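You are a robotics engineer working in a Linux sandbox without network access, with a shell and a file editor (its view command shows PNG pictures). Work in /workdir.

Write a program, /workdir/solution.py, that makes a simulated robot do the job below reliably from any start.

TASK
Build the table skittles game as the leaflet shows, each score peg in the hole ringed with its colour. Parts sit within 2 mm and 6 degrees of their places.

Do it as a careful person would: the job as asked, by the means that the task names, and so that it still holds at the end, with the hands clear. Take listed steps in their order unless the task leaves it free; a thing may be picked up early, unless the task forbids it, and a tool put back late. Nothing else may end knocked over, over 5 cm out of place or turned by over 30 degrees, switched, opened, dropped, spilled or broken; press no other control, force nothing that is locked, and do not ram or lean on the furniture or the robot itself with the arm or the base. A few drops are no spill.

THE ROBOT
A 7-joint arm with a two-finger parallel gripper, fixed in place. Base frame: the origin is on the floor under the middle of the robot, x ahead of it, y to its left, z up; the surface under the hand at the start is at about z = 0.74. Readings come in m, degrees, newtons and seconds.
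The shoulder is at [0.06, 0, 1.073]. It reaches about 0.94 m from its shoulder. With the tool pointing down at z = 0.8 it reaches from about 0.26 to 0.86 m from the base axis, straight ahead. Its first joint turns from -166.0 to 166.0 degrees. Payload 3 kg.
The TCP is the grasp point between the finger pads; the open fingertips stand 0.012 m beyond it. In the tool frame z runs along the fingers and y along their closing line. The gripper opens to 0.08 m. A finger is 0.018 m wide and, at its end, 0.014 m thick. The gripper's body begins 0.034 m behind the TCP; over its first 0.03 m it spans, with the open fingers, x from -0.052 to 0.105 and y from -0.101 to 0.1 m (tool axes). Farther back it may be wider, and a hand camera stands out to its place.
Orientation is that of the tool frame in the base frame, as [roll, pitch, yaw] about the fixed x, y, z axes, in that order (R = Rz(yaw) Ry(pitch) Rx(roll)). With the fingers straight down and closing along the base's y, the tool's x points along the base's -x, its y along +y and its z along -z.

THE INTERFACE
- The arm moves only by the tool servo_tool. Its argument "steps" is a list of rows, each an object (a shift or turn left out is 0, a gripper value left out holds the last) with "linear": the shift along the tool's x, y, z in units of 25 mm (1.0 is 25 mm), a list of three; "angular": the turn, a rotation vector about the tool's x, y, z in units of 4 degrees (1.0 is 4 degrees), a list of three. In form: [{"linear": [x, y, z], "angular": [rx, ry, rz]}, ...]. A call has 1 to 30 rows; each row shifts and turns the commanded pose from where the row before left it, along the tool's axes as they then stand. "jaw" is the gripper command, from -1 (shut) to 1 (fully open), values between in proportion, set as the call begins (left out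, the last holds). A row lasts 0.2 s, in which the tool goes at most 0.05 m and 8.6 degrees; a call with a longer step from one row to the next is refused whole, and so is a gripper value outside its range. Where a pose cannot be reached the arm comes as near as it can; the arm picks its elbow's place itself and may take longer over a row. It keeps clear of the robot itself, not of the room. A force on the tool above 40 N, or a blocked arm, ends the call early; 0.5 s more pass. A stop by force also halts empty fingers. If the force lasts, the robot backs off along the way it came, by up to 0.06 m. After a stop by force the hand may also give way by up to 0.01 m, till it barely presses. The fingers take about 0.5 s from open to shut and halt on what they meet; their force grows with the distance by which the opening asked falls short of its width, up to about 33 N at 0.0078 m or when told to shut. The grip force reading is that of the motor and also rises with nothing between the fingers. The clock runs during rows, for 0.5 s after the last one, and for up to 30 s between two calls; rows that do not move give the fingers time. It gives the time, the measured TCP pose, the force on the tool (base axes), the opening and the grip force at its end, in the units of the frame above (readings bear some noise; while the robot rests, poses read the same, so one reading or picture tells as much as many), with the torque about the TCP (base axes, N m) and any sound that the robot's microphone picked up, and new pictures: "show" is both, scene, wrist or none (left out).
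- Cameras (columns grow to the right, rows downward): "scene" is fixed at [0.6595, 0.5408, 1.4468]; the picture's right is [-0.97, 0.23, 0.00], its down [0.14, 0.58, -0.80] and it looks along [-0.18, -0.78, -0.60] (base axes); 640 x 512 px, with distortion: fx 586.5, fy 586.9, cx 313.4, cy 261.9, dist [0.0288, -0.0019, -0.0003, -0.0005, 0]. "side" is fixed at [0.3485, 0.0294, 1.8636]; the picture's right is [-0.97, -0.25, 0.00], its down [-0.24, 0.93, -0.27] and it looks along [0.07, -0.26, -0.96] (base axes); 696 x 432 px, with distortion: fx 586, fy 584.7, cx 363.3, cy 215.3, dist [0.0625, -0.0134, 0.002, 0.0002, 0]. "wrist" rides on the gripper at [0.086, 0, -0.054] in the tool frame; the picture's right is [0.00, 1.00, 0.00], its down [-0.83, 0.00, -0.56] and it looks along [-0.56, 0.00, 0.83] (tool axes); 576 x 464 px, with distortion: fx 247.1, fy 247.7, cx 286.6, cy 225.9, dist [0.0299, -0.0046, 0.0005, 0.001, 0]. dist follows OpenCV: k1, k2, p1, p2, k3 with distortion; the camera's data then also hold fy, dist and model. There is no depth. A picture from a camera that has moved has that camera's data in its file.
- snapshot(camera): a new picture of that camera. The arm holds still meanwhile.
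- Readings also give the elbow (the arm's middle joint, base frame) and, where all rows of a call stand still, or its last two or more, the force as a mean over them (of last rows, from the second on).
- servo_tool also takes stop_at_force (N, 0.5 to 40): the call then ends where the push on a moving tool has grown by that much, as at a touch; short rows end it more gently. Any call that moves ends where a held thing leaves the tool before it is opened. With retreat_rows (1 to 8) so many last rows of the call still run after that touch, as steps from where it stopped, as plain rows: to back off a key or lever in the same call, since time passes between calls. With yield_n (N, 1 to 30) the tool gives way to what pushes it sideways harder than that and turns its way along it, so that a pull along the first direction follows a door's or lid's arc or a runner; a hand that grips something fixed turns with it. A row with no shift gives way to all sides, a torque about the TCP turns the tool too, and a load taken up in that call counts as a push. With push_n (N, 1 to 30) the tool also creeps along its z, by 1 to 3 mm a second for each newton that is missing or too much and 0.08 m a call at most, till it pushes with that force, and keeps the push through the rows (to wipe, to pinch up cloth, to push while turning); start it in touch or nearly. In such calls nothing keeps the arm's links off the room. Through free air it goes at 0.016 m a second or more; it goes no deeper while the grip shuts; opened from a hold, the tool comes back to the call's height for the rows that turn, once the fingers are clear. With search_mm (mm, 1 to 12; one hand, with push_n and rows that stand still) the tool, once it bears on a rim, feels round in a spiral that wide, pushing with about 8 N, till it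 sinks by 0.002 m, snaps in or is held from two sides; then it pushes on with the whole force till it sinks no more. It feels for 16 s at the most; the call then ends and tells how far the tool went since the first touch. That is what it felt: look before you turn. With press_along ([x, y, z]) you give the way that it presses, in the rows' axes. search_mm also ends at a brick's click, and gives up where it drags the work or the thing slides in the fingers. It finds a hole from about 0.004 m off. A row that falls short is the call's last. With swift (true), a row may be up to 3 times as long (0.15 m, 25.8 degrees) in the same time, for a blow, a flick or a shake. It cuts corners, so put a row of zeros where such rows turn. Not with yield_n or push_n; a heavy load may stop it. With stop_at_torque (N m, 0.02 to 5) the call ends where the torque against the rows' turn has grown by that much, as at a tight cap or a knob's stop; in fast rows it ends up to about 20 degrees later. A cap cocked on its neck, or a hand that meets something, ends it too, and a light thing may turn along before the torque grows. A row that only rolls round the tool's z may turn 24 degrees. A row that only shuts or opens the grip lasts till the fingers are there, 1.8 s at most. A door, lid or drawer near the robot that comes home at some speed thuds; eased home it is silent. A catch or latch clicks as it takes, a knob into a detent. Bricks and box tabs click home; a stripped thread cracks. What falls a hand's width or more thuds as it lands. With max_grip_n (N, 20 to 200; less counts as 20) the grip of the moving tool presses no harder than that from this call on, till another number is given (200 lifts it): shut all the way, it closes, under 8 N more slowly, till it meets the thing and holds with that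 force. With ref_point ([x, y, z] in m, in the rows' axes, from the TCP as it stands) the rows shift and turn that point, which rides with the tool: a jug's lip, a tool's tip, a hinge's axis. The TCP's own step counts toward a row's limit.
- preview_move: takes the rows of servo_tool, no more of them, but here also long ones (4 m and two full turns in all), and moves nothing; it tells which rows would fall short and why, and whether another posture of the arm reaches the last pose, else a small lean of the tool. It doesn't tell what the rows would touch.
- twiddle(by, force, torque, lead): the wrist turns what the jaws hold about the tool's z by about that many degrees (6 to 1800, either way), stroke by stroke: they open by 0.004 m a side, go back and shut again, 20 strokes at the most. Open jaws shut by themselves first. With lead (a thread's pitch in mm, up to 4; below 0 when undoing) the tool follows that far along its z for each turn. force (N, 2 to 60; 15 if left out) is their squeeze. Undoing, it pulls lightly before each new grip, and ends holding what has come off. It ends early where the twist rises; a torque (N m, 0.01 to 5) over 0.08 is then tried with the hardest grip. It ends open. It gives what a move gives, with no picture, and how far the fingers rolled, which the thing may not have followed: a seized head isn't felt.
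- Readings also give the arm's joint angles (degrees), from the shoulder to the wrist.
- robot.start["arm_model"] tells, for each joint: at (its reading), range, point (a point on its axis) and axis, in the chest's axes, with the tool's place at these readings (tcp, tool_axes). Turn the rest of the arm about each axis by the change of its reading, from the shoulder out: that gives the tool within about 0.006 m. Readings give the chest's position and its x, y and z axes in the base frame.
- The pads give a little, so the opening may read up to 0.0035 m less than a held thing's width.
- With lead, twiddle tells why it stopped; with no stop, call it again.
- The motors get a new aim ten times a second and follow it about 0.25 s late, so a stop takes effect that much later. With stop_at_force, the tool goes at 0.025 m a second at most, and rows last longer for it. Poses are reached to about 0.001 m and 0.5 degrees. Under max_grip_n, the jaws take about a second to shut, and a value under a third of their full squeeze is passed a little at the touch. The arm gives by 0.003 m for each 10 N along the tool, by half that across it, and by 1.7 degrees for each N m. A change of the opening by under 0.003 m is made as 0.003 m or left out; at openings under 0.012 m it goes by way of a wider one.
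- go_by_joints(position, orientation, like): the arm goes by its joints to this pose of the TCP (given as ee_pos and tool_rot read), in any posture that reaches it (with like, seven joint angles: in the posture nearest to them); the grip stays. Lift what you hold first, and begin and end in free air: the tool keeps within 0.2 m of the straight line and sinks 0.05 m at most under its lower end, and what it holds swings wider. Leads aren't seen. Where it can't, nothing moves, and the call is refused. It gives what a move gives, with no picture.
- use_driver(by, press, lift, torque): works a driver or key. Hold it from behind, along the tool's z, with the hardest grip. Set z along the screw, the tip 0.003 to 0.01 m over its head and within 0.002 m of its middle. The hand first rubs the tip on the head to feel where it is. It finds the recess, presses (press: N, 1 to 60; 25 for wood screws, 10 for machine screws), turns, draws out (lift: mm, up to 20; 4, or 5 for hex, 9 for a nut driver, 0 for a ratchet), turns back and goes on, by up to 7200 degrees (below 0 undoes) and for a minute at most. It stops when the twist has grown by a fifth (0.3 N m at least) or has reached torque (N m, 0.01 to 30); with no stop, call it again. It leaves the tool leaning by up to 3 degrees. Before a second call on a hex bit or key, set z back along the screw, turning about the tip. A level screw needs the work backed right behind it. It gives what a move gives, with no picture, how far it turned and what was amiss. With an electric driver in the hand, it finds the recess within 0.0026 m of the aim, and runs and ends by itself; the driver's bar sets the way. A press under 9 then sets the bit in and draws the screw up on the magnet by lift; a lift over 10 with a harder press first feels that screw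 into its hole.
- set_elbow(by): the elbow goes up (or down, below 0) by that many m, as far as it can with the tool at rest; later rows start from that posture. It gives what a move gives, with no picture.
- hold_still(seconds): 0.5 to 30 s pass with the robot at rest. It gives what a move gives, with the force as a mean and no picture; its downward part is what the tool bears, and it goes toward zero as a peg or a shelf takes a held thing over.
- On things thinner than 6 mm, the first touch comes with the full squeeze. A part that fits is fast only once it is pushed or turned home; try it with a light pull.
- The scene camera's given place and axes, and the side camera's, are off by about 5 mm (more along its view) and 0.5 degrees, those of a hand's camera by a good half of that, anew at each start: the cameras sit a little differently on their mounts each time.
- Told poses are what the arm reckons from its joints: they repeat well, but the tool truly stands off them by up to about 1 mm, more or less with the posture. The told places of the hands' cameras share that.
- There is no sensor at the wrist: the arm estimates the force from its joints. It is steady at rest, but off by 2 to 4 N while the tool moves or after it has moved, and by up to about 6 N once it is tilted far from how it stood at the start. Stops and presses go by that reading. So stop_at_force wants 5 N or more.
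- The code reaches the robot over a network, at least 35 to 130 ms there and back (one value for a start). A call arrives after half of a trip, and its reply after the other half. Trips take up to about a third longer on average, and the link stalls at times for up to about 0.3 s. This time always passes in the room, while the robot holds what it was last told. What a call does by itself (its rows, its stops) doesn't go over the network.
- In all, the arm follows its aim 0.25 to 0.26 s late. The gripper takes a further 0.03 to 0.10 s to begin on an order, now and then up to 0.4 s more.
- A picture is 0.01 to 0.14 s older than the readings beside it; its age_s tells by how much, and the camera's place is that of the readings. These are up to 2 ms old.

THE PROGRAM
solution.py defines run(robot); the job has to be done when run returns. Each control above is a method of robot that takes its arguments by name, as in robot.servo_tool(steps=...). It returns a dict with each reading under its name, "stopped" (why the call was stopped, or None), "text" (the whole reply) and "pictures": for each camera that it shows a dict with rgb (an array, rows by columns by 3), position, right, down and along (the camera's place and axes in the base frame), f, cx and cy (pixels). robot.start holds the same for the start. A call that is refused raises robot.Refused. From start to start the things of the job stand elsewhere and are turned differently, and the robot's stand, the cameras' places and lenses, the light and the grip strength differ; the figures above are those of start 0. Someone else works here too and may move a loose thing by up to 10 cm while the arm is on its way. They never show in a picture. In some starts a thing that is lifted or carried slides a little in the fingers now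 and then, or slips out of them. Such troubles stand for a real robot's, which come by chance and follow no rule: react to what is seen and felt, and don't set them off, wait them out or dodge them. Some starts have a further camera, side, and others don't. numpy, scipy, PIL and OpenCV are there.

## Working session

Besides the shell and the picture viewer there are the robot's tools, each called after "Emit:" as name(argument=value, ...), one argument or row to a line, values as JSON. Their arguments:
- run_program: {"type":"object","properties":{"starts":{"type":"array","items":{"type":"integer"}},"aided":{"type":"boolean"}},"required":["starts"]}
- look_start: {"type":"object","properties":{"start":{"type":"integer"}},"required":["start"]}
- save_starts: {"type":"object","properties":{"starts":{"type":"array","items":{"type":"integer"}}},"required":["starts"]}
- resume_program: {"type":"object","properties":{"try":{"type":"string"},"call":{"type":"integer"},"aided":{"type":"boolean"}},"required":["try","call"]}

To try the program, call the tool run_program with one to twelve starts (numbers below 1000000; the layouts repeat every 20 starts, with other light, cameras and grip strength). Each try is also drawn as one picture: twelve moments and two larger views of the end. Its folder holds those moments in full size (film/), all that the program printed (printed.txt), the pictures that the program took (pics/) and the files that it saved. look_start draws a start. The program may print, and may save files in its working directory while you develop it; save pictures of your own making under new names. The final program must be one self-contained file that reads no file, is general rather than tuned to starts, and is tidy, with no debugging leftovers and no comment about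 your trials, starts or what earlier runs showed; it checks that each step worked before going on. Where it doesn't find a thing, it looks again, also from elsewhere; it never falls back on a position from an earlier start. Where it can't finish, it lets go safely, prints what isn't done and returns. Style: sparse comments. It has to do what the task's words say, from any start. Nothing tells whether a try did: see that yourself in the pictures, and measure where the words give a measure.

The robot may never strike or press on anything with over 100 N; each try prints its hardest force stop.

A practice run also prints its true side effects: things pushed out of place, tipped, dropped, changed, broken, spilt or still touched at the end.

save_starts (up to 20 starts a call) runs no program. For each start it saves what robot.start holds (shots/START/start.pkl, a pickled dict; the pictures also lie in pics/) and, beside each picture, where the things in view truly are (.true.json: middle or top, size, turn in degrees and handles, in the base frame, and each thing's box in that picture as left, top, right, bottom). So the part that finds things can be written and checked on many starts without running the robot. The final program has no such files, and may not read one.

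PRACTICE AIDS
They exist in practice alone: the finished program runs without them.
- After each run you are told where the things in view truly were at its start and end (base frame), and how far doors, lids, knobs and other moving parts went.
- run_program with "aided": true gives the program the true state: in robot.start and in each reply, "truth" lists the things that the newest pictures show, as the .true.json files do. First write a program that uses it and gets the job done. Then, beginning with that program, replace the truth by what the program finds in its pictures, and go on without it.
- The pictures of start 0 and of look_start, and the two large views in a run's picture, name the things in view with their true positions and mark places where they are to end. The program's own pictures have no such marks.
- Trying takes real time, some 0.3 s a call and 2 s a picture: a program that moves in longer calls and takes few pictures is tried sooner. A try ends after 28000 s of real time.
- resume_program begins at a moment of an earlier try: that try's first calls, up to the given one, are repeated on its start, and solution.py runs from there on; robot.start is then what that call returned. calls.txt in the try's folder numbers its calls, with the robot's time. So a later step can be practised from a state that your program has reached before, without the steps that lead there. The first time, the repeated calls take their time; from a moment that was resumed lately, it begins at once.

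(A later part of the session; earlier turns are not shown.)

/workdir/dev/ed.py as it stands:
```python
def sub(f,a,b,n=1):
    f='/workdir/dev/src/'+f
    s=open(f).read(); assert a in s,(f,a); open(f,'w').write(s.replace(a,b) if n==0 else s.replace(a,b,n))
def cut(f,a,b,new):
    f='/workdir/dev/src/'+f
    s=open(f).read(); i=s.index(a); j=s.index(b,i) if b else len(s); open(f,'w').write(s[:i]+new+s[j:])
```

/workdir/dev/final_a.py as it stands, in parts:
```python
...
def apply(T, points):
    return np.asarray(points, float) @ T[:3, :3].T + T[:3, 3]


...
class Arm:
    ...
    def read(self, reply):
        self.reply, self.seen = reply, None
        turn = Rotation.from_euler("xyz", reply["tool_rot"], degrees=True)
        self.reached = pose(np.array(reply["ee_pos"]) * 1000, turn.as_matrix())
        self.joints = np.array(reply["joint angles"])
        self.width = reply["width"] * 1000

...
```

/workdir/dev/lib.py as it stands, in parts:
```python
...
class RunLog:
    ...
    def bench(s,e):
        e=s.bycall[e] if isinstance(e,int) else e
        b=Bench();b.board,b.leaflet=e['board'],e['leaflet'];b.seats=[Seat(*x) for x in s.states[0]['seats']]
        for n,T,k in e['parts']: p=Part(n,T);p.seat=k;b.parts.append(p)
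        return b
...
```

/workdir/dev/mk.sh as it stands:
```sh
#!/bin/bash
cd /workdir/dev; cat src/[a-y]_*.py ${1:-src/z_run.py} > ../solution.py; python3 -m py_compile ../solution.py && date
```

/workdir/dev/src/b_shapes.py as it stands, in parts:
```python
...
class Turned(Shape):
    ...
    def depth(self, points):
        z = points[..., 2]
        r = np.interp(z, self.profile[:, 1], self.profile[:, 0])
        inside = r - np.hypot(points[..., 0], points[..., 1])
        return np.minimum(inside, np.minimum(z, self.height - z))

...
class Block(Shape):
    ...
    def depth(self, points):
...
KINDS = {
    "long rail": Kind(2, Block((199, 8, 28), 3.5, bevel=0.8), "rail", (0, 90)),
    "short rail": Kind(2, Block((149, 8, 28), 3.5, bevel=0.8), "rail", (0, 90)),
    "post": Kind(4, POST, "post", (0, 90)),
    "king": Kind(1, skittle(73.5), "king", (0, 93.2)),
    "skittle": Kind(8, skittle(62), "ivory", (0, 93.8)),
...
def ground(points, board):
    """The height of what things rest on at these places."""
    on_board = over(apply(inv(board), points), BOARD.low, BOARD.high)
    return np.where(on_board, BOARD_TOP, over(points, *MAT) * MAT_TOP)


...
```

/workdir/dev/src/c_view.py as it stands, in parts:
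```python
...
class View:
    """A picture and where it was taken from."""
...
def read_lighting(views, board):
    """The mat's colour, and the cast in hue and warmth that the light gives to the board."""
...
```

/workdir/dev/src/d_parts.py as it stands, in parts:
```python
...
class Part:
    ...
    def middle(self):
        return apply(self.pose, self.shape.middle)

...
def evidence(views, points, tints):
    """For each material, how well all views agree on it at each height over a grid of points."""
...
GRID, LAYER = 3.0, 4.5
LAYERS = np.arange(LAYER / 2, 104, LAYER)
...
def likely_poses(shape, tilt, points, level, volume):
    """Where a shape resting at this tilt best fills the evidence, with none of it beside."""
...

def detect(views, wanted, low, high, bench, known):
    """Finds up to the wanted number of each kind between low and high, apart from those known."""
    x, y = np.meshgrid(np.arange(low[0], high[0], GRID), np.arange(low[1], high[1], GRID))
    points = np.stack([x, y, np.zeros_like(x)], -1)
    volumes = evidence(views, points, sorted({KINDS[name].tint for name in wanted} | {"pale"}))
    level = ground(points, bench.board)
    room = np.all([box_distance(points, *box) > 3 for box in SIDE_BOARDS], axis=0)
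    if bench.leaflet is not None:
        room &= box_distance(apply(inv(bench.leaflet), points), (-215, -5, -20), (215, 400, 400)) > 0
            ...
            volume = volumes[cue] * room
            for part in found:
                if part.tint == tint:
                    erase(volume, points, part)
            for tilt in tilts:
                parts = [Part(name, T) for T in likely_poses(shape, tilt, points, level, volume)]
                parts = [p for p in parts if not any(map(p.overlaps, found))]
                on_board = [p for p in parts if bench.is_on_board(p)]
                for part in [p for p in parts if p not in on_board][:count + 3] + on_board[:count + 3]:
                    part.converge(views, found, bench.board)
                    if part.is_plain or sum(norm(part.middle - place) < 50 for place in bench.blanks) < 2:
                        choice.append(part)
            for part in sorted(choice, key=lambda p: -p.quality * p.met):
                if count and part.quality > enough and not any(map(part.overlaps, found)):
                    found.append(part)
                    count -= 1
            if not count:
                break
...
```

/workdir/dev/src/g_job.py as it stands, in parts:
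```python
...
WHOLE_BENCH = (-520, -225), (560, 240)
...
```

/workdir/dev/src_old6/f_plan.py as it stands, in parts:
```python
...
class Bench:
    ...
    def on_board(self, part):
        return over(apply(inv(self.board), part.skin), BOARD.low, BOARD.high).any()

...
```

View /workdir/v/railbright.png

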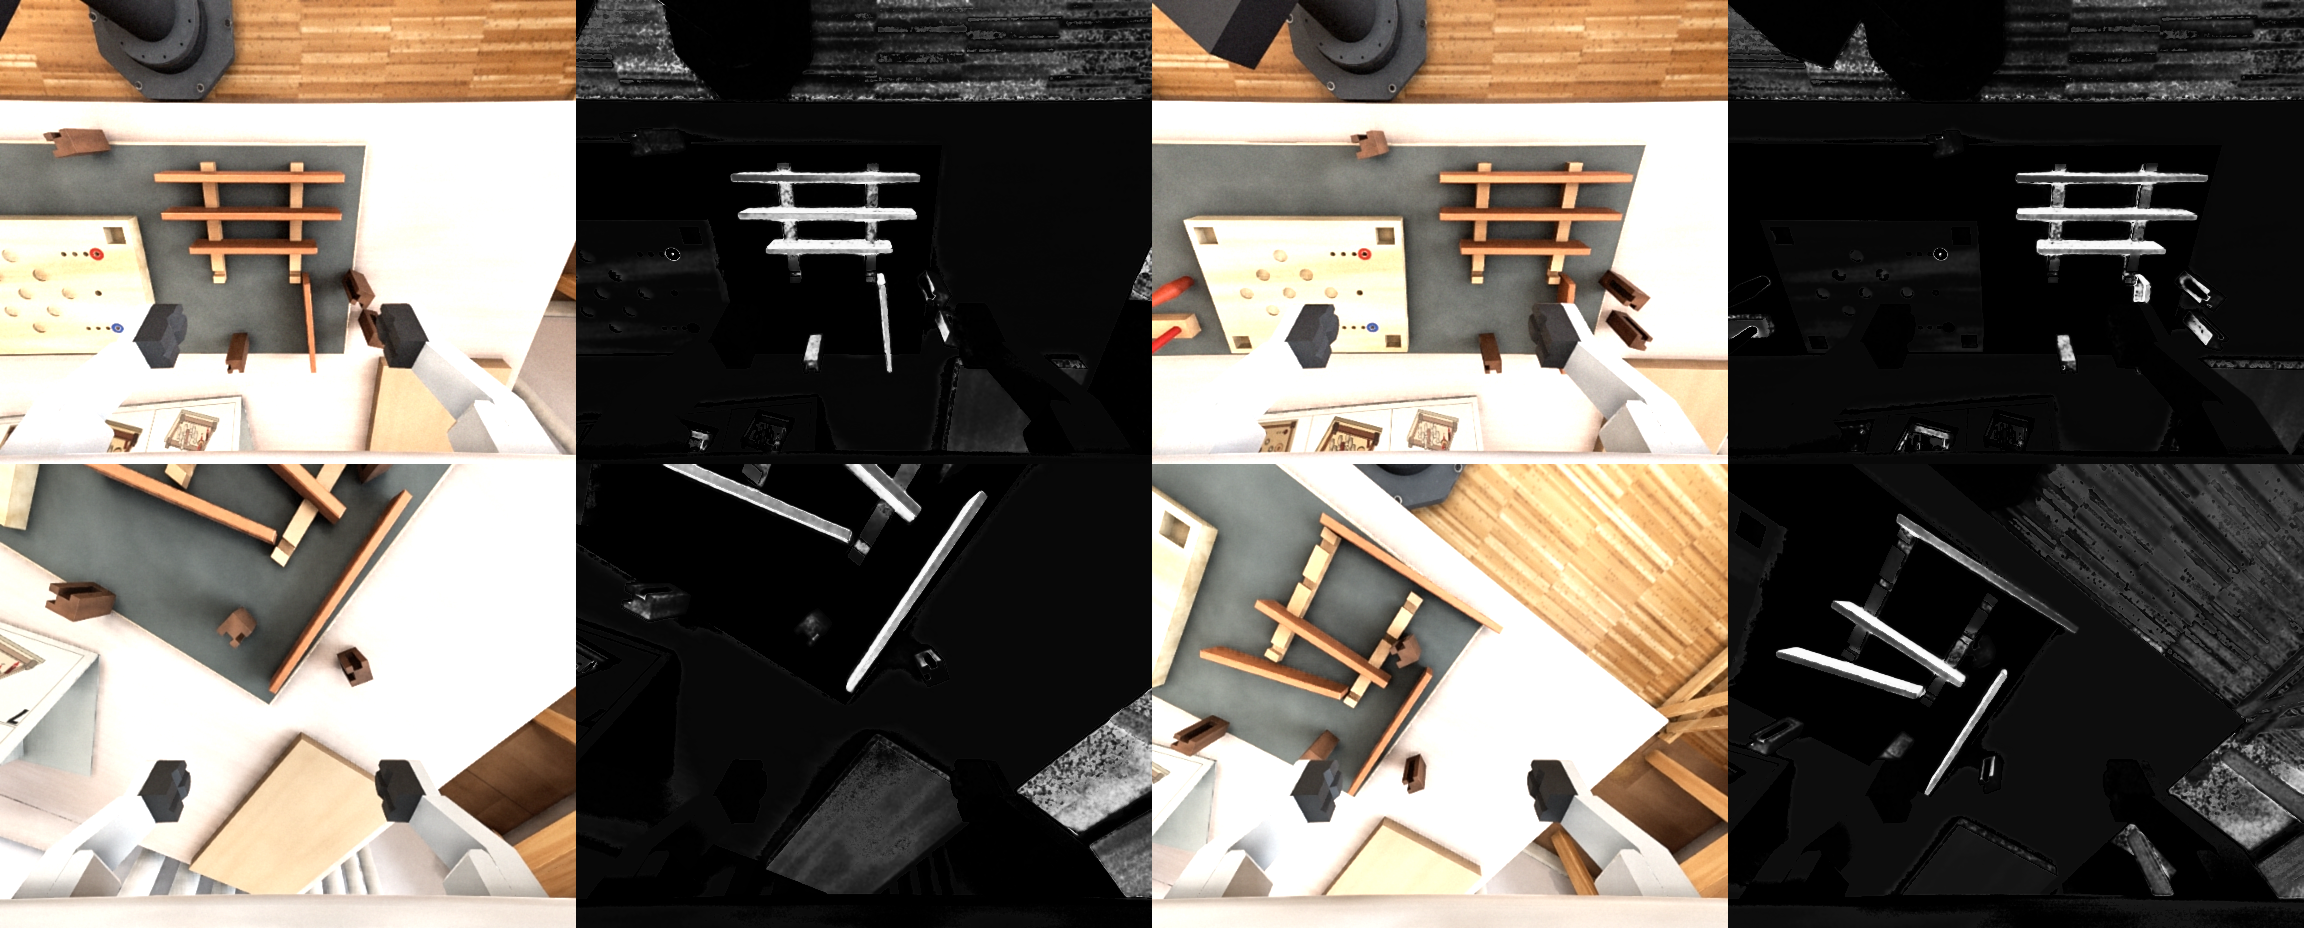

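```bash
cd /workdir; cat > /tmp/t15.py <<'E'
exec(open('/workdir/dev/lib.py').read())
cv2.setNumThreads(1)
for arg in sys.argv[1:]:
    run,gain=arg.split(':')
    vs,_=pickle.load(open(f'/tmp/sv/{run}.pkl','rb'))
    vs=[View(dict(v[0],rgb=np.uint8(np.clip(v[0]['rgb']*float(gain),0,255))),*v[1:]) for v in vs]
    R=RunLog(run);e1=[e for e in R.log if e['lighting'] is not None and e['parts']][0];b=R.bench(e1);ref=b.parts;b.parts=[]
    L=read_lighting(vs,b.board)
    for v in vs: v.lighting=L
    low,high=WHOLE_BENCH
    x, y = np.meshgrid(np.arange(low[0], high[0], GRID), np.arange(low[1], high[1], GRID))
    points = np.stack([x, y, np.zeros_like(x)], -1)
    vol=evidence(vs,points,['rail'])['rail'];level=ground(points,b.board)
    print(arg,[(p.name,p.middle.round().tolist()) for p in ref if p.tint=='rail'])
    for p in ref:
        if p.tint!='rail':continue
        d=p.shape.depth(apply(inv(p.pose),points+Z*LAYERS[:,None,None,None]))
        print('  ',p.name,'mean evidence %.2f'%vol[d>.5].mean())
    for nm,V in (('plain',vol),('sqrt',np.sqrt(vol))):
        print('  ',nm,[T[:2,3].round().tolist() for T in likely_poses(KINDS['long rail'].shape,0,points,level,V)])
E
python3 /tmp/t15.py 036_start62:1.4 036_start63:1.25 037_start72:1.4 036_start61:1.4 036_start63:1.0
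```

```text
036_start62:1.4 [('long rail', [-270.0, -108.0, 26.0]), ('long rail', [-270.0, -151.0, 26.0]), ('short rail', [-270.0, -66.0, 26.0]), ('short rail', [-341.0, 54.0, 23.0])]
   long rail mean evidence 0.76
   long rail mean evidence 0.53
   short rail mean evidence 0.68
   short rail mean evidence 0.84
   plain [[-271.0, -108.0], [-343.0, 72.0], [-340.0, 48.0], [-337.0, 24.0], [-289.0, -66.0], [-286.0, -66.0], [-283.0, -66.0], [-280.0, -66.0], [-277.0, -66.0], [-274.0, -66.0], [-271.0, -66.0], [-268.0, -66.0], [-265.0, -66.0], [-262.0, -66.0], [-259.0, -66.0], [-256.0, -66.0], [-253.0, -66.0], [-250.0, -66.0], [-271.0, -150.0], [-334.0, -12.0], [-265.0, -129.0]]
   sqrt [[-271.0, -108.0], [-343.0, 72.0], [-340.0, 51.0], [-337.0, 24.0], [-289.0, -66.0], [-286.0, -66.0], [-283.0, -66.0], [-280.0, -66.0], [-277.0, -66.0], [-274.0, -66.0], [-271.0, -66.0], [-268.0, -66.0], [-265.0, -66.0], [-262.0, -66.0], [-259.0, -66.0], [-256.0, -66.0], [-253.0, -66.0], [-250.0, -66.0], [-271.0, -150.0], [-334.0, -12.0], [-265.0, -129.0], [-277.0, -87.0], [-259.0, -87.0]]
036_start63:1.25 [('long rail', [-381.0, -5.0, 23.0]), ('long rail', [-314.0, -179.0, 23.0]), ('short rail', [-237.0, -3.0, 23.0]), ('short rail', [-269.0, -66.0, 26.0])]
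   long rail mean evidence 0.82
   long rail mean evidence 0.35
   short rail mean evidence 0.74
   short rail mean evidence 0.72
   plain [[-382.0, 0.0], [-292.0, -66.0], [-253.0, -66.0], [-232.0, -3.0], [-253.0, -9.0], [-286.0, -18.0], [-307.0, -177.0], [-274.0, -174.0], [-205.0, -165.0]]
   sqrt [[-382.0, 0.0], [-292.0, -66.0], [-253.0, -66.0], [-244.0, -6.0], [-232.0, -3.0], [-307.0, -177.0], [-268.0, -174.0]]
037_start72:1.4 [('long rail', [-270.0, -108.0, 25.0]), ('long rail', [-270.0, -150.0, 25.0]), ('short rail', [-399.0, 16.0, 23.0]), ('short rail', [-270.0, -24.0, 26.0])]
   long rail mean evidence 0.60
   long rail mean evidence 0.30
   short rail mean evidence 0.50
   short rail mean evidence 0.44
   plain [[-271.0, -111.0], [-379.0, 15.0], [-289.0, -24.0], [-286.0, -24.0], [-283.0, -24.0], [-280.0, -24.0], [-277.0, -24.0], [-274.0, -24.0], [-271.0, -24.0], [-268.0, -24.0], [-265.0, -24.0], [-262.0, -24.0], [-259.0, -24.0], [-256.0, -24.0], [-253.0, -24.0], [-250.0, -24.0], [-268.0, -150.0], [-424.0, 21.0]]
   sqrt [[-271.0, -108.0], [-376.0, 15.0], [-289.0, -24.0], [-286.0, -24.0], [-283.0, -24.0], [-280.0, -24.0], [-277.0, -24.0], [-274.0, -24.0], [-271.0, -24.0], [-268.0, -24.0], [-265.0, -24.0], [-262.0, -24.0], [-259.0, -24.0], [-256.0, -24.0], [-253.0, -24.0], [-250.0, -24.0], [-268.0, -150.0], [-421.0, 21.0], [-265.0, -129.0]]
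036_start61:1.4 [('long rail', [-270.0, -151.0, 28.0]), ('long rail', [-270.0, -109.0, 27.0]), ('short rail', [-429.0, 35.0, 19.0]), ('short rail', [-270.0, -24.0, 26.0])]
   long rail mean evidence 0.42
   long rail mean evidence 0.66
   short rail mean evidence 0.92
   short rail mean evidence 0.65
   plain [[-271.0, -111.0], [-286.0, -24.0], [-283.0, -24.0], [-280.0, -24.0], [-277.0, -24.0], [-274.0, -24.0], [-271.0, -24.0], [-268.0, -24.0], [-265.0, -24.0], [-262.0, -24.0], [-259.0, -24.0], [-256.0, -24.0], [-253.0, -24.0], [-250.0, -24.0], [-430.0, 39.0], [-439.0, 21.0], [-268.0, -153.0], [-370.0, -24.0]]
   sqrt [[-271.0, -111.0], [-286.0, -24.0], [-283.0, -24.0], [-280.0, -24.0], [-277.0, -24.0], [-274.0, -24.0], [-271.0, -24.0], [-268.0, -24.0], [-265.0, -24.0], [-262.0, -24.0], [-259.0, -24.0], [-256.0, -24.0], [-253.0, -24.0], [-250.0, -24.0], [-268.0, -153.0], [-430.0, 39.0], [-370.0, -24.0], [-265.0, -129.0]]
036_start63:1.0 [('long rail', [-381.0, -5.0, 23.0]), ('long rail', [-314.0, -179.0, 23.0]), ('short rail', [-237.0, -3.0, 23.0]), ('short rail', [-269.0, -66.0, 26.0])]
   long rail mean evidence 0.97
   long rail mean evidence 0.93
   short rail mean evidence 0.99
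   short rail mean evidence 0.97
   plain [[-307.0, -177.0], [-322.0, -180.0], [-382.0, -3.0], [-247.0, -6.0], [-226.0, 0.0], [-358.0, -183.0], [-271.0, -174.0], [-292.0, -66.0], [-253.0, -66.0], [-289.0, -18.0], [-379.0, -90.0]]
   sqrt [[-307.0, -177.0], [-322.0, -180.0], [-358.0, -183.0], [-271.0, -174.0], [-382.0, -3.0], [-247.0, -6.0], [-226.0, 0.0], [-292.0, -66.0], [-253.0, -66.0], [-289.0, -18.0], [-379.0, -90.0]]
```

```bash
cd /workdir; cat > /tmp/e1.py <<'E'
exec(open('/workdir/dev/ed.py').read())
sub('d_parts.py','''[p for p in parts if p not in on_board][:count + 3] + on_board[:count + 3]:
''','''shortlist([p for p in parts if p not in on_board], count) + shortlist(on_board, count):
''')
sub('d_parts.py','''def detect(views''','''def shortlist(parts, count):
    """The likeliest of these guesses, with some to spare; guesses at one place don't crowd out those elsewhere."""
    distinct = [p for k, p in enumerate(parts[:40]) if not any(map(p.overlaps, parts[:k]))]
    return [p for p in parts if p in parts[:count + 3] + distinct[:count + 2]]


def detect(views''')
E
python3 /tmp/e1.py; dev/mk.sh; (python3 /tmp/t12.py 036_start62:1.4 036_start61:1.4 037_start74:1.0 > /tmp/o1 2>&1 & python3 /tmp/t12.py 037_start72:1.4 036_start63:1.25 036_start63:1.0 > /tmp/o2 2>&1; wait); cat /tmp/o1 /tmp/o2 | sed 's/np.float64//g'
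```

```text
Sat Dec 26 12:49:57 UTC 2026
036_start62:1.4 (array([0.46, 0.45, 0.42], dtype=float32), array([-0.  ,  0.05])) 20 71s missed [] extra [] low [('po', (0.26), (0.43)), ('sk', (0.42), (0.92)), ('sk', (0.41), (0.82)), ('sk', (0.35), (0.58)), ('to', (0.37), (0.8))]
036_start61:1.4 (array([0.5 , 0.51, 0.49], dtype=float32), array([0.  , 0.04])) 20 79s missed [] extra [] low [('lo', (0.4), (0.95)), ('sk', (0.45), (0.75)), ('sk', (0.45), (0.95)), ('sk', (0.36), (0.75)), ('sk', (0.37), (0.86)), ('sk', (0.35), (0.75)), ('to', (0.33), (0.8))]
037_start74:1.0 (array([0.5 , 0.51, 0.49], dtype=float32), array([-0.01, -0.  ])) 20 27s missed [] extra [] low [('to', (0.43), (0.75))]
037_start72:1.4 (array([0.5 , 0.52, 0.49], dtype=float32), array([0.01, 0.  ])) 20 78s missed [('skittle', [433.0, -60.0, 31.0])] extra [('skittle', [-320.0, -60.0, 17.0], (0.24), (0.55))] low [('sk', (0.45), (0.96)), ('sk', (0.4), (0.94)), ('sk', (0.37), (0.94)), ('sk', (0.37), (0.95)), ('sk', (0.36), (0.97)), ('sk', (0.37), (0.93)), ('sk', (0.33), (0.94)), ('sk', (0.24), (0.55)), ('to', (0.34), (0.75))]
036_start63:1.25 (array([0.48, 0.49, 0.47], dtype=float32), array([0.01, 0.01])) 20 64s missed [] extra [] low [('lo', (0.34), (0.93)), ('sk', (0.44), (0.8))]
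036_start63:1.0 (array([0.38, 0.39, 0.37], dtype=float32), array([ 0.04, -0.03])) 20 27s missed [] extra [] low []
```

```bash
cd /workdir; cat dev/src/g_job.py
```

```text
# ---------------------------------------------------------------- looking

TABLE_HEIGHT = 740
WHOLE_BENCH = (-520, -225), (560, 240)


class Lookout:
    """Keeps the picture of the bench true."""

    def __init__(self, robot):
        self.robot, self.arm, self.bench = robot, Arm(robot), Bench()
        self.held = self.hold = None  # the part in the hand and its pose in the tool frame
        self.span = self.slant = 0  # its width between the pads; how far the hand has leant with it
        self.surveys = 0
        self.mishaps = Trouble, robot.Refused, ValueError, IndexError, cv2.error
        self.arm.job = self  # DEV

    def clear(self, poses):
        return self.bench.air_is_clear(poses, self.held, self.hold)

    def look(self, sights):
        """Takes a picture for each (target, yaw, tilt, distance) from the nearest pose in reach."""
        arm, views = self.arm, []
        for target, yaw, tilt, distance in sights:
            target = np.array(target, float)
            off = wrap(arm.outward(target) - yaw)
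            ways = sorted(itertools.product((0, 0.3, 0.6, 1), (0, 10, 20, 30, -10, -25), (0, 30, 70)),
                          key=lambda w: abs(w[0] * off) * 0.3 + abs(w[1]) + w[2] / 3)
            poses = [arm.sight(target, yaw + a * off, tilt + b, distance + c) for a, b, c in ways]
            for T, reached in zip(poses, arm.solve(poses)[1]):
                if reached and norm(T[:2, 3] - arm.shoulder[:2]) > 300 and self.clear([T]):
                    arm.travel(T, self.clear, None if self.held else 80, look=True)
                    views.append(arm.view())
                    break
        return views

    def spot_from_above(self, distance, enough):
        """The board's pose in a picture of where it is thought to be, or None."""
        middle = apply(self.bench.board, BOARD.middle)
        for view in self.look([(middle, 90, 20, distance)]):
            T, score = spot_board(view, middle, distance / 2, BOARD_TOP, distance / 170)
            print("   spot", twist(T)[[0, 1, 5]], score)  # DEV
            if score > enough:
                return T
        return None

    def find_board(self):
        """Sets the bench frame by the board, as the fixed cameras or else the hand's camera first see it."""
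        arm = self.arm
        found = [spot_board(View(picture, told_camera(picture)), X * 300, 750, TABLE_HEIGHT + BOARD_TOP, 4)
                 for name, picture in self.robot.start["pictures"].items() if name != "wrist"]
        guesses = [(T, True) for T, score in sorted(found, key=lambda f: -f[1]) if score > 0.8]
        guesses += [(spin(Z, turn) @ shift(520, 0, TABLE_HEIGHT) @ spin(Z, -90), False)
                    for turn in (0, 35, 70, -35, -70)]
        for arm.frame, seen in guesses:
            T = self.spot_from_above(280 if seen else 480, 0.75)
            if T is None:
                continue
            if seen and norm(T[:2, 3]) > 30:
                self.bench.board = T
            else:
                arm.frame = arm.frame @ T
            return
        raise Trouble("the board was not found")

    def find_board_again(self):
        T = self.spot_from_above(320, 0.75)
        T = self.spot_from_above(420, 0.45) if T is None else T
        if T is None:
            raise Trouble("the board was not found again")
        self.bench.move_board(T)

    def correct(self, views, frame, mount=np.eye(4)):
        self.arm.frame, self.arm.mount = self.arm.frame @ frame, self.arm.mount @ mount
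        return [view.corrected(frame, mount) for view in views]

    def calibrate(self, views, spread, reaches):
        """Corrects the bench frame and the camera's mount so that all views agree on the board."""
        board, sigma = self.bench.board, np.array([5, 5, 5, 0.1, 0.1, 2, 3, 3, 6, 0.5, 0.5, 0.5]) * spread
        x, met, count = fit(BOARD, views, lambda x, v: inv(v.camera @ motion(x[6:])) @ board @ motion(x[:6]),
                            sigma, reaches)
        print("   cal", x, met[count > 100].min(initial=1))  # DEV
        if met @ count < 250 or (met[count > 100] < 0.4).any():
            raise Trouble("the pictures do not agree on where the board is")
        return self.correct(views, board @ motion(x[:6]) @ inv(board), motion(x[6:]))

    def survey(self):
        """Pictures of the whole bench, each time from somewhat other places."""
        aside = (0, 1, -1)[self.surveys % 3]
        self.surveys += 1
        row = np.array([-430, -310, -170, 0, 170, 290, 400, 490]) + 30 * aside
        return self.look([((x, -90, 20), 90 + 35 * aside, 20, 300) for x in row] +
                         [((x, 90, 20), 90 + 35 * aside, 25, 280) for x in row[::-1]])

    def measure_bench(self):
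        """Looks at the board from close by and then at the whole bench; returns those pictures."""
        bench = self.bench
        middle = apply(bench.board, BOARD.middle)
        sights = (0, 12, 210), (-75, 25, 190), (-30, 45, 190), (20, 28, 160), (75, 40, 200), (125, 22, 210)
        close = self.look([(middle, 90 + yaw, tilt, distance) for yaw, tilt, distance in sights])
        close = self.calibrate(close, 1, (8, 5, 3, 1.5, 1.5))
        bench.seats = list_seats(read_rings(close, bench.board))
        views = self.calibrate(close + self.survey(), 0.4, (3, 2, 1.5, 1.5))[len(close):]
        mat = spot_mat(views)
        bench.board = inv(mat) @ bench.board
        print("   mat", twist(mat), twist(bench.board))  # DEV
        return self.correct(views, mat)

    def get_bearings(self):
        """Finds the board, the leaflet and the parts."""
        arm, bench = self.arm, self.bench
        self.find_board()
        for _ in range(5):
            try:
                views = self.measure_bench()
                break
            except self.mishaps as trouble:
                print(f"Trouble: {trouble}.")
                self.find_board_again()
        else:
            raise Trouble("the bench could not be measured")
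        arm.lighting = read_lighting(views, bench.board)
        for view in views:
            view.lighting = arm.lighting
        bench.leaflet = spot_leaflet(views)
        self.update(views, *WHOLE_BENCH)

    def update(self, views, low, high):
        """Checks the loose parts that the views show between low and high, and seeks the missing ones."""
        bench = self.bench
        for part in bench.loose():
            if not over(part.middle, low, high) or len(part.covers(views, bench.parts)) < 2:
                continue
            found = Part(part.name, part.pose)
            found.converge(views, [p for p in bench.parts if p is not part], bench.board)
            found.settle()
            if found.quality < 0.3 and not found.is_plain:
                print("   gone", part.name, part.middle, found.quality)  # DEV
                bench.parts.remove(part)
            elif part.apart(found.pose) > 3:
                print("   shifted", part.name, part.middle, found.middle, part.apart(found.pose), found.quality)  # DEV
                bench.parts[bench.parts.index(part)] = found
                found.refine(found.best_views(views, 7), bench.parts)
        if bench.missing():
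            n = len(bench.parts)  # DEV
            bench.parts += detect(views, bench.missing(), low, high, bench, bench.parts)
            print("   found", [(p.name, p.middle.round(), round(p.tilt), round(p.quality, 2)) for p in bench.parts[n:] if n or p.tilt > 2 or p.quality < 0.45], dict(bench.missing()))  # DEV

    def inspect(self, part):
        """Looks at a loose part from three sides, to know exactly how it lies or where it has gone."""
        bench, middle = self.bench, part.middle
        views = self.look([(middle, self.arm.outward(middle) + yaw, 38, 190) for yaw in (-65, 55, 175)])
        before = part.pose  # DEV
        part.converge(views, bench.parts, bench.board)
        part.refine(views, bench.parts)
        if not part.is_plain:
            print("   lost", part.name, middle, part.quality, part.met)  # DEV
            bench.parts.remove(part)
            bench.blanks.append(middle)
        else:  # DEV
            print("   inspect %s %s t%.1f q%.2f moved %.1f sure %.2f" % (part.name, part.middle.round(), part.tilt, part.quality, part.apart(before), getattr(part, "sure", 0)))  # DEV
        self.update(views, middle[:2] - 140, middle[:2] + 140)
        for other in bench.parts:
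            other.inspected |= other.is_plain and norm(other.middle - middle) < 25

    def track_board(self, views, looseness=1):
        """Follows the board, which lies loose. Returns False if its marks are not where they should show."""
        bench, shapes = self.bench, [(p.shape, p.pose) for p in self.bench.parts]

        def moved(x):
            return bench.board @ shift(*x[:2]) @ spin(Z, x[2])

        x, met, count = fit(BOARD, views, lambda x, v: v.inverse @ moved(x), np.array([1, 1, 0.4]) * looseness,
                            (3 * looseness, 3, 2, 1.5), [v.clear_of(v.eye - Z * 2000, shapes) for v in views])
        seen = met @ count > max(0.5 * count.sum(), 10)
        NOTE.append("b(%.1f %.1f %.1f|%.2f %d)" % (*x, met @ count / max(count.sum(), 1), count.sum()))  # DEV
        if seen:
            bench.move_board(moved(x))
        return seen or count.sum() < 20

    def audit(self):
        """Looks at the game from all sides; parts that are not in their seats count as loose again."""
        bench = self.bench
        middle = apply(bench.board, BOARD.middle)
        views = self.look([(middle, self.arm.outward(middle) + yaw, 32, 240) for yaw in (-70, 10, 90, 175)])
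        if not self.track_board(views, 3):
            before = bench.board
            self.find_board_again()
            if not self.track_board(views, 3):
                bench.move_board(before)
                raise Trouble("the board's marks were not seen")
        for part in bench.parts:
            if part.seat is not None and not part.is_there(views, bench.parts):
                print(f"The {part.name} is out of its place.")
                part.seat, part.inspected = None, False
        self.update(views, middle[:2] - 200, middle[:2] + 200)
        print("   audit", *NOTE)  # DEV
        NOTE.clear()  # DEV


# ---------------------------------------------------------------- the job

PATIENCE = 4500  # seconds


class Job(Lookout):
    def aim_at(self, move):
        """Checks from above that the part and its neighbours are as thought; returns the tool's goal."""
        arm, bench, part = self.arm, self.bench, move.part
        arm.travel(move.start.tool, self.clear, 80, look=True, above=45)
        view, found = arm.view(), Part(part.name, part.pose)
        quality = found.refit([view], (2, 2, 0, 0, 0, 2), (4, 3, 2, 1.5), [p for p in bench.parts if p is not part])
        NOTE.append("aim(%.1f q%.2f)" % (part.apart(found.pose), quality))  # DEV
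        doubted = [p for p in bench.loose() if norm(p.middle - part.middle) < 200
                   and max(p.covers([view], bench.parts), default=1) < 0.17]
        if quality < 0.15 or part.apart(found.pose) > 3:
            doubted.insert(0, part)
        for other in doubted:
            if other.doubts < 2:
                other.doubts += 1
                print("   doubt", other.name, other.middle, other.covers([view], bench.parts), *NOTE)  # DEV
                self.inspect(other)
                return None
        return found.pose @ inv(part.pose) @ move.start.tool if part not in doubted else move.start.tool

    def take(self, move, tool):
        arm, part = self.arm, move.part
        self.bench.tried.append(tool)
        arm.follow([shift(z=arm.goal[2, 3] - tool[2, 3]) @ tool], move.start.opening, rest=2)
        if not arm.move(shift(z=8) @ tool, 5, stop_at_force=10):
            arm.move(tool, 2, stop_at_force=10)
        NOTE.append("t%s" % twist(inv(tool) @ arm.tool)[:3].round(1))  # DEV
        if not arm.near(tool):
            raise Trouble(f"the way to the {part.name} was blocked")
        arm.follow([], 0, rest=3)
        NOTE.append("w%.1f" % arm.width)  # DEV
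        if not -3.5 < arm.width - move.grip.width < 1.5:
            self.let_go(move.start.opening)
            raise Trouble(f"the fingers did not close squarely on the {part.name}")
        miss = twist(inv(arm.tool) @ tool) * [1, 0, 1, 0, 1, 0]
        self.held, self.hold, part.seat = part, motion(miss) @ inv(move.grip.pose), None
        self.span, self.slant = move.grip.width, abs(tool[2, 0])

    def bring_inward(self):
        """Keeps the held part low till it is well away from the table's edge."""
        arm = self.arm
        way = Planner(arm, self.bench, self.held).way_inward(arm.goal, self.hold, self.span)
        NOTE.append("IN%s" % ((way[-1] - arm.goal)[:3, 3].round() if way else "-"))  # DEV
        stopped = arm.follow(way, rest=0)
        if stopped:
            raise Trouble(stopped)

    def let_go(self, opening):
        """Opens the fingers and rises clear of what they held."""
        arm = self.arm
        arm.follow([], opening, rest=2)
        self.held = None
        arm.move(shift(z=55) @ arm.goal, 15, look=True)

    @property
    def is_holding(self):
        return self.held is not None and self.arm.width > self.span - 4

    def fit_held(self, start, sigma, reaches):
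        """The held part with its pose in the tool frame, as fitted to the picture from the hold start."""
        arm, part = self.arm, Part(self.held.name, self.arm.tool @ start)
        part.refit([arm.view()], sigma, reaches, axes=arm.tool)
        part.pose, part.quality = inv(arm.tool) @ part.pose, (part.quality + part.met) / 2
        return part

    def find_held(self, margin):
        """The hold, and the part as it is likelier held if the picture speaks by this margin for a slide."""
        if not self.is_holding:
            raise Trouble(f"the {self.held.name} slipped from the fingers")
        known = self.fit_held(self.hold, (0.6, 0.3, 0.5, 0, 0.7, 0), (3, 2, 1.5))
        # Between the pads it can slide downward and turn.
        self.slant = max(self.slant, abs(self.arm.tool[2, 0]))
        sigma = (0.7 + 5 * self.slant, 0.3, 6, 0, 8, 0)
        starts = [spin(Y, turn) for turn in (0, 10, -10, 22, -22)]
        starts += [shift(depth * self.slant * side, 0, depth) for depth in (6, 12, 17)
                   for side in ((0, 1, -1) if self.slant > 0.3 else (0,))]
        slid = max((self.fit_held(start @ self.hold, sigma, (14, 9, 5, 3, 2, 1.5))
                    for start in starts[:1 if known.quality > 0.7 else None]), key=lambda p: p.quality)
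        has_slid = slid.quality > known.quality + margin or known.quality < 0.35
        NOTE.append("%s(%.1f %.1f %.1f q%.2f/%.2f)" % ("SLID" if has_slid else "h", *twist((slid if has_slid else known).pose @ inv(self.hold))[[0, 2, 4]], known.quality, slid.quality))  # DEV
        return known.pose, slid if has_slid else None

    def measure_hold(self):
        """Looks at the held part against the plain mat, where it shows best."""
        spot = Planner(self.arm, self.bench, self.held).bare_spot()
        self.look([(spot, self.arm.outward(spot), 34, 240)])
        NOTE.append("MAT")  # DEV
        slid = self.find_held(0.08)[1]
        if slid:
            before, self.hold = self.hold, slid.pose
            # A peg or the top cannot stand on the mat, so it is kept if it is plain how it hangs.
            if slid.apart(before) > 6 and (slid.shape not in (PEG, TOP) or slid.quality < 0.6):
                raise Trouble(f"the {slid.name} slid in the fingers and has to be taken anew")

    def carry(self, targets, above):
        """Brings the held part to this height above the best of the targets; returns the stance and hold there."""
        arm, checked = self.arm, []
        while True:
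            end = Planner(arm, self.bench, self.held).leave(self.hold, self.span, targets)
            if end.tool is None:
                raise Trouble(f"there is no room to leave the {self.held.name} as it is held")
            arm.travel(end.tool, self.clear, look=True, above=above)
            hold, slid = self.find_held(0.15)
            if not slid or len(checked) == 2 or any(slid.apart(T) < 5 for T in checked):
                return end, hold
            checked.append(slid.pose)
            self.measure_hold()

    def lower(self, home, hold, depth):
        """Lines the held part up just over its seat and lowers it till it bears. Returns what is left to go."""
        arm, foot = self.arm, apply(hold, self.held.shape.hulls[0])
        brink = shift(z=depth + 2) @ home
        # The arm comes to rest anywhere within half a millimetre of its aim, so it comes till it stands well.
        for n in range(8):
            aside = pose(bearing(137 * n) + Z * 3.5) @ about(home[:3, 3], spin(Z, 1.2 * (-1) ** n))
            stopped = arm.follow([aside @ brink, brink], stop_at_force=8)
            miss = norm((apply(arm.tool, foot) - apply(home, foot))[:, :2], axis=1).max()
            NOTE.append("%.1f" % miss)  # DEV
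            if stopped or miss < 0.3 + 0.04 * n:
                break
        arm.move(shift(z=-7) @ home, 2, rest=0, stop_at_force=8)
        NOTE.append("end%s F%.0f" % ((arm.tool[:3, 3] - home[:3, 3]).round(1), arm.force[2]))  # DEV
        if arm.tool[2, 3] > home[2, 3] + 1.5 and depth > 5 and self.is_holding:
            arm.follow([], rest=3, search_mm=2, **arm.pressing(12))
            NOTE.append("SEARCH%s" % (arm.tool[:3, 3] - home[:3, 3]).round(1))  # DEV
        return arm.tool[2, 3] - home[2, 3]

    def insert(self, seat, nudge):
        """Puts the held part into the seat, aiming off by nudge along the pads. Returns whether it went in."""
        arm, bench, part = self.arm, self.bench, self.held
        end, hold = self.carry([(0, bench.board @ seat.pose)], seat.depth + 20)
        place = inv(bench.board) @ end.part_pose
        if not self.track_board([arm.view()]) and not self.track_board([arm.view()], 4):
            raise Trouble("the board is not where it was")
        entry = shift(z=seat.depth + 7) @ bench.board @ place @ inv(hold)
        path = [shift(z=arm.goal[2, 3] - entry[2, 3]) @ entry]
        if arm.follow(path + arm.line(path[0], entry, 5), look=True, stop_at_force=10):
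            raise Trouble(f"something is in the way of the {seat.name}")
        self.track_board([arm.view()])
        left = self.lower(bench.board @ place @ inv(hold) @ shift(nudge), hold, seat.depth)
        if not -6.5 < left < min(seat.depth / 2, 4) or not self.is_holding:
            return False
        arm.follow([arm.tool], rest=0)
        part.pose, part.seat = bench.board @ place, next((k for k, s in enumerate(bench.seats) if s is seat), None)
        self.let_go(end.opening)
        if not self.track_board([arm.view()]) and not self.track_board([arm.view()], 4) \
                or not part.is_there([arm.view()], bench.parts):
            self.audit()
        return True

    def set_down(self, targets):
        """Leaves the held part at one of these free places, to be taken anew."""
        arm, part = self.arm, self.held
        end, hold = self.carry(targets + [(cost + 5, shift(z=2.5) @ T) for cost, T in targets], 20)
        home = end.part_pose @ inv(hold)
        if not arm.move(shift(z=6) @ home, 5, stop_at_force=8):
            arm.move(shift(z=-7) @ home, 1.5, rest=0, stop_at_force=6)
        NOTE.append("down%.1f F%.0f" % (arm.tool[2, 3] - home[2, 3], arm.force[2]))  # DEV
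        if arm.tool[2, 3] > home[2, 3] + 20 or not self.is_holding:
            raise Trouble(f"the {part.name} could not be set down")
        arm.follow([arm.tool], rest=0)
        part.pose = shift(z=home[2, 3] - arm.tool[2, 3]) @ arm.tool @ hold
        part.inspected, part.quality, part.doubts = False, 0, 0
        part.settle()
        self.let_go(end.opening)

    def drag(self, move, tool):
        """Presses lightly on a part that cannot be gripped where it lies, and slides it clear."""
        arm, part = self.arm, move.part
        way = move.targets[0][1] @ inv(part.pose)
        arm.follow([shift(z=arm.goal[2, 3] - tool[2, 3]) @ tool], 0, rest=3)
        if not arm.move(shift(z=5) @ tool, 5, stop_at_force=10):
            arm.move(shift(z=-12) @ tool, 1.5, rest=0, stop_at_force=6)
        NOTE.append("DRAG%s touch%.1f F%s" % (way[:2, 3].round(), arm.tool[2, 3] - tool[2, 3] + 3, arm.force.round()))  # DEV
        if arm.tool[2, 3] < tool[2, 3] + 4:
            arm.follow([arm.goal] * 4 + arm.line(arm.goal, way @ arm.goal, 3), **arm.pressing(6))
            NOTE.append("F%s" % arm.force.round())  # DEV
            part.pose = way @ part.pose
        arm.move(shift(z=55) @ arm.goal, 15)
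        self.inspect(part)

    def draw_board(self, move):
        """Slides the board over the mat by a part that sits in it."""
        arm, bench, seat = self.arm, self.bench, move.part.seat
        way = move.targets[0][1] @ inv(move.part.pose)
        arm.travel(move.start.tool, self.clear, 80, above=45)
        self.take(move, move.start.tool)
        arm.move(way @ arm.goal, 3, stop_at_force=20)
        NOTE.append("DRAW %s %s F%s w%.1f" % (move.part.name, way[:2, 3].round(), arm.force.round(), arm.width))  # DEV
        move.part.seat = seat
        bench.move_board(shift(*(arm.tool - move.start.tool)[:2, 3]) @ bench.board)
        self.let_go(move.start.opening)
        self.audit()

    def choose(self, seat):
        """The next move toward filling the seat, or None if a closer look had to come first.

        Strays on the board go first. Where a part cannot be taken, what bars it is moved, or it is dragged clear.
        """
        arm, bench = self.arm, self.bench
        strays, mine = bench.strays(), [p for p in bench.loose() if p.name == seat.name]

        def groups(parts):
            yield parts
            if parts is strays:
                yield from (blockers(arm, bench, part) for part in parts)
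            yield [p for p in bench.loose() if p not in parts and any(p.gap(other) < 45 for other in parts)]

        for wanted in (strays, mine):
            for parts in groups(wanted):
                move = best_move(arm, bench, parts, seat)
                unsure = [p for p in ([move.part] if move else parts) if not p.inspected and (not move or p.is_tricky)]
                if unsure:
                    return self.inspect(unsure[0])
                if move:
                    return move
            for part in wanted:
                move = None if bench.standing_near(part) else Planner(arm, bench, part).drag()
                if move:
                    return move
        raise Trouble(f"no {seat.name} can be taken")

    def step(self, seat):
        """Looks at what needs looking at, then moves one part, or the board if it has been put out of reach."""
        arm, bench = self.arm, self.bench
        if norm(bench.board[:2, 3]) > 20 and not bench.strays() and not is_in_reach(arm, bench, seat):
            posts = [k for k in self.open_seats() if bench.seats[k].name == "post" and is_in_reach(arm, bench, k)]
            move = None if posts else board_move(arm, bench)
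            if move:
                return self.draw_board(move)
            seat = posts[0] if posts else seat
        for _ in range(8):
            move = self.choose(bench.seats[seat])
            tool = self.aim_at(move) if move else None
            if tool is not None:
                break
        else:
            raise Trouble("the parts could not be made out")
        if move.grip is None:
            return self.drag(move, tool)
        NOTE.insert(0, "%d %.0fs %s %s p%d L%d" % (seat, self.arm.reply["time"], move.part.name, move.part.middle.round(), move.grip.pitch, norm(lean_and_yaw(tool)[0])))  # DEV
        self.take(move, tool)
        if move.part.skin[:, 1].min() < OUTWARD:
            self.bring_inward()
        if move.seat is None:
            return self.set_down(move.targets)
        for nudge in (0, 0, 0.8, -0.8):
            if self.insert(move.seat, nudge):
                return
            self.measure_hold()
        raise Trouble(f"the {move.part.name} would not go in")

    def free_hand(self):
        """Sets down what the hand still holds, or notes that it is lost."""
        arm, part = self.arm, self.held
        for _ in range(3):
            if not self.is_holding:
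                break
            planner = Planner(arm, self.bench, part)
            as_held = pose((0, 0, 0), (arm.tool @ self.hold)[:3, :3])
            targets = [(cost + extra, T) for extra, turns in next_rests(Part(part.name, as_held)) + [(60, [as_held])]
                       for cost, T in planner.free_places(turns)]
            try:
                self.set_down(targets)
            except self.mishaps as trouble:
                print(f"Trouble: {trouble}.")
        if self.held:
            self.bench.parts.remove(part)
            self.bench.blanks.clear()
            if self.is_holding:
                arm.move(shift(z=MAT_TOP + 12 - arm.goal[2, 3]) @ arm.goal, 3, stop_at_force=6)
            self.let_go(min(arm.width + 10, 80))

    def open_seats(self):
        return [k for k in range(len(self.bench.seats)) if all(p.seat != k for p in self.bench.parts)]

    def build(self):
        """Fills the seats in order until an audit finds them all filled or no try is left."""
        bench, tries, audited, searches, troubles = self.bench, Counter(), False, 0, 0
        while troubles < 30 and self.arm.reply["time"] < PATIENCE:
            seats = [k for k in self.open_seats() if tries[k] < 12]
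            if any(bench.seats[k].name == "post" for k in self.open_seats()):
                seats = [k for k in seats if not bench.seats[k].name.endswith("rail")]
            ready = [k for k in seats if any(p.name == bench.seats[k].name for p in bench.loose())]
            try:
                if bench.missing() and searches < (3 if ready[:1] == seats[:1] else 6):
                    searches += 1
                    self.update(self.survey(), *WHOLE_BENCH)
                elif not audited and (not ready or audited is None):
                    audited = True
                    self.audit()
                elif ready:
                    tries[ready[0]] += 0.4 if bench.strays() else 1
                    audited = False
                    self.step(ready[0])
                    searches = searches if bench.missing() else 0
                else:
                    return
            except self.mishaps as trouble:
                print(f"Trouble: {trouble}.")
                searches = 0 if self.held else searches
                self.free_hand()
                audited, troubles = None, troubles + 1
                for part in bench.loose():
                    part.inspected = False
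            finally:  # DEV
                print(*NOTE)  # DEV
                NOTE.clear()  # DEV
                dump_state(self)  # DEV
```

```bash
cd /workdir; head -20 dev/lib.py; cat dev/final.py; cat dev/src/z_run.py; L=$(ls /tmp/sv | sed 's/.pkl/:1.0/'); A=$(echo "$L" | sed -n '1~2p'); B=$(echo "$L" | sed -n '2~2p'); (timeout 560 python3 /tmp/t12.py $A > /tmp/o1 2>&1 & timeout 560 python3 /tmp/t12.py $B > /tmp/o2 2>&1; wait); cat /tmp/o1 /tmp/o2 | sed 's/np.float64//g; s/(array.*\])) / /'
```

```text
import glob,pickle,json,sys,time
for f in sorted(glob.glob('/workdir/dev/src/[a-y]_*.py')): exec(compile(open(f).read(),f,'exec'))
np.set_printoptions(suppress=True,precision=2,linewidth=180)
def load_survey(n):
    d=pickle.load(open(f'/workdir/surv/{n}.pkl','rb'))
    d['views']=[View(*v) for v in d['views']]
    L=read_lighting(d['views'],np.eye(4))
    for v in d['views']: v.lighting=L
    return d
def save(name,img):
    img=np.asarray(img)
    if img.dtype!=np.uint8: img=(np.clip(img,0,1)*255).astype(np.uint8)
    cv2.imwrite(f'/workdir/v/{name}.png',img[...,::-1] if img.ndim==3 else img)
def sheet(imgs,cols):
    imgs=list(imgs)
    while len(imgs)%cols: imgs.append(np.zeros_like(imgs[0]))
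    return np.vstack([np.hstack(imgs[i:i+cols]) for i in range(0,len(imgs),cols)])
KIND={'corner post':'post','long rail':'long rail','short rail':'short rail','small skittle':'skittle','king skittle':'king'}
def truth(n,frame):
    out=[]
import glob,re,py_compile,ast,builtins,collections
src=''.join(open(f).read() for f in sorted(glob.glob('/workdir/dev/src/[a-z]_*.py')) if 'zdev' not in f)
lines=[l.rstrip() for l in src.split('\n') if not l.rstrip().endswith('# DEV')]
s='\n'.join(lines)
s=re.sub(r'\n+(# -{20,} .*)\n+',r'\n\n\n\1\n\n',s)
s=re.sub(r'\n+(def run\()',r'\n\n\n\1',s)
s=re.sub(r'\n{4,}','\n\n\n',s).rstrip()+'\n'
open('/workdir/solution.py','w').write(s)
py_compile.compile('/workdir/solution.py',doraise=True)
t=ast.parse(s)
used=collections.Counter([n.id for n in ast.walk(t) if isinstance(n,ast.Name) and isinstance(n.ctx,ast.Load)]+[n.attr for n in ast.walk(t) if isinstance(n,ast.Attribute) and isinstance(n.ctx,ast.Load)])
defined={n.name for n in ast.walk(t) if isinstance(n,(ast.FunctionDef,ast.ClassDef))}|{n.id for n in ast.walk(t) if isinstance(n,ast.Name) and isinstance(n.ctx,ast.Store)}|{a.arg for n in ast.walk(t) if isinstance(n,ast.arguments) for a in n.args+[x for x in (n.vararg,n.kwarg) if x]}|{(a.asname or a.name) for n in ast.walk(t) if isinstance(n,(ast.Import,ast.ImportFrom)) for a in n.names}|{n.name for n in ast.walk(t) if isinstance(n,ast.ExceptHandler)}
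attrs={n.attr for n in ast.walk(t) if isinstance(n,ast.Attribute) and isinstance(n.ctx,ast.Store)}
print('unused',[d for d in sorted(x for x in defined|attrs if x) if not used[d]])
print('undefined',sorted({n.id for n in ast.walk(t) if isinstance(n,ast.Name) and isinstance(n.ctx,ast.Load)}-defined-set(dir(builtins))))
print('self attrs never set',sorted({n.attr for n in ast.walk(t) if isinstance(n,ast.Attribute) and isinstance(n.value,ast.Name) and n.value.id in('self','arm','bench','part','job','planner','view')}-attrs-defined))
for f in ast.walk(t):
    if isinstance(f,ast.FunctionDef):
        st={n.id for n in ast.walk(f) if isinstance(n,ast.Name) and isinstance(n.ctx,ast.Store)}|{a.arg for a in f.args.args}
        ld={n.id for n in ast.walk(f) if isinstance(n,ast.Name) and isinstance(n.ctx,ast.Load)}
        if st-ld-{'_','self'}: print('unused local',f.name,st-ld-{'_','self'})
import symtable
def walk(tb):
    for c in tb.get_children():
        for sy in c.get_symbols():
            if sy.is_global() and sy.get_name() not in top and sy.get_name() not in dir(builtins): print('bad global',c.get_name(),sy.get_name())
        walk(c)
tb=symtable.symtable(s,'s','exec');top={x.get_name() for x in tb.get_symbols()};walk(tb)
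print(len(s.split('\n')),'lines; long:',[(i+1,len(l)) for i,l in enumerate(s.split('\n')) if len(l)>120])


def run(robot):
    job = Job(robot)
    try:
        job.get_bearings()
        job.build()
    except job.mishaps as trouble:
        print(f"Stopped: {trouble}.")
    left = [job.bench.seats[k].name for k in job.open_seats()]
    if not job.bench.seats:
        print("Nothing is built.")
    elif left:
        print("Not in place: " + ", ".join(left) + ".")
    else:
        print("The game is built.")
    print("-" * 1500, "time", job.arm.reply["time"], left)  # DEV
033_start40:1.0  20 29s missed [] extra [] low []
033_start45:1.0  20 36s missed [] extra [] low [('to', (0.4), (0.75))]
033_start52:1.0  20 26s missed [] extra [] low []
033_start54:1.0  20 44s missed [] extra [] low [('sk', (0.37), (0.83))]
033_start56:1.0  20 27s missed [] extra [] low []
033_start58:1.0  20 23s missed [] extra [] low []
036_start60:1.0  20 25s missed [] extra [] low []
036_start62:1.0  20 56s missed [('skittle', [-100.0, -102.0, 36.0])] extra [('skittle', [439.0, -167.0, 31.0], (0.35), (0.81))] low [('sk', (0.4), (0.94)), ('sk', (0.43), (0.81)), ('sk', (0.35), (0.81))]
036_start64:1.0  20 28s missed [] extra [] low []
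036_start66:1.0  20 31s missed [] extra [] low []
036_start68:1.0  20 25s missed [] extra [] low []
036_start70:1.0  20 24s missed [] extra [] low []
037_start72:1.0  20 55s missed [] extra [] low [('sk', (0.44), (0.96)), ('sk', (0.39), (0.92)), ('sk', (0.4), (0.9)), ('sk', (0.43), (0.76))]
037_start74:1.0  20 26s missed [] extra [] low [('to', (0.43), (0.75))]
037_start76:1.0  20 32s missed [] extra [] low []
037_start78:1.0  20 28s missed [] extra [] low []
033_start43:1.0  20 24s missed [] extra [] low []
033_start51:1.0  20 26s missed [] extra [] low []
033_start53:1.0  20 27s missed [] extra [] low []
033_start55:1.0  20 28s missed [] extra [] low []
033_start57:1.0  20 27s missed [] extra [] low []
033_start59:1.0  20 26s missed [] extra [] low []
036_start61:1.0  20 43s missed [] extra [] low [('sk', (0.44), (0.73))]
036_start63:1.0  20 28s missed [] extra [] low []
036_start65:1.0  20 28s missed [] extra [] low []
036_start67:1.0  20 31s missed [] extra [] low []
036_start69:1.0  20 31s missed [] extra [] low []
036_start71:1.0  20 28s missed [] extra [] low []
037_start73:1.0  20 23s missed [] extra [] low []
037_start75:1.0  20 26s missed [] extra [] low []
037_start77:1.0  20 30s missed [] extra [] low [('to', (0.45), (0.79))]
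037_start79:1.0  20 28s missed [] extra [] low []
037_start81:1.0  20 28s missed [] extra [] low []
```

```bash
cd /workdir; python3 dev/final.py; cp solution.py dev/final_b.py; grep -n "DEV\|NOTE\|dump_state\|open(" solution.py; head -40 solution.py
```

```text
unused ['_', 'run']
undefined []
self attrs never set []
2098 lines; long: []
"""Builds the table skittles game in the order of its leaflet.

Lengths are in mm and angles in degrees. Poses are 4x4 matrices in the bench frame, which has its
origin on the table top under the middle of the board's place on the mat, x along the mat, z up.
"""
import itertools
from collections import Counter, namedtuple
from copy import copy

import cv2
import numpy as np
from numpy.linalg import inv, norm
from scipy import ndimage
from scipy.spatial import cKDTree
from scipy.spatial.transform import Rotation

X, Y, Z = np.eye(3)


class Trouble(Exception):
    """A step did not go as planned."""


# ---------------------------------------------------------------- geometry

def unit(v):
    v = np.asarray(v, float)
    return v / np.maximum(norm(v, axis=-1, keepdims=True), 1e-12)


def pose(place, axes=np.eye(3)):
    T = np.eye(4)
    T[:3, :3], T[:3, 3] = axes, place
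    return T


def shift(x=0.0, y=0.0, z=0.0):
    return pose((x, y, z))
```

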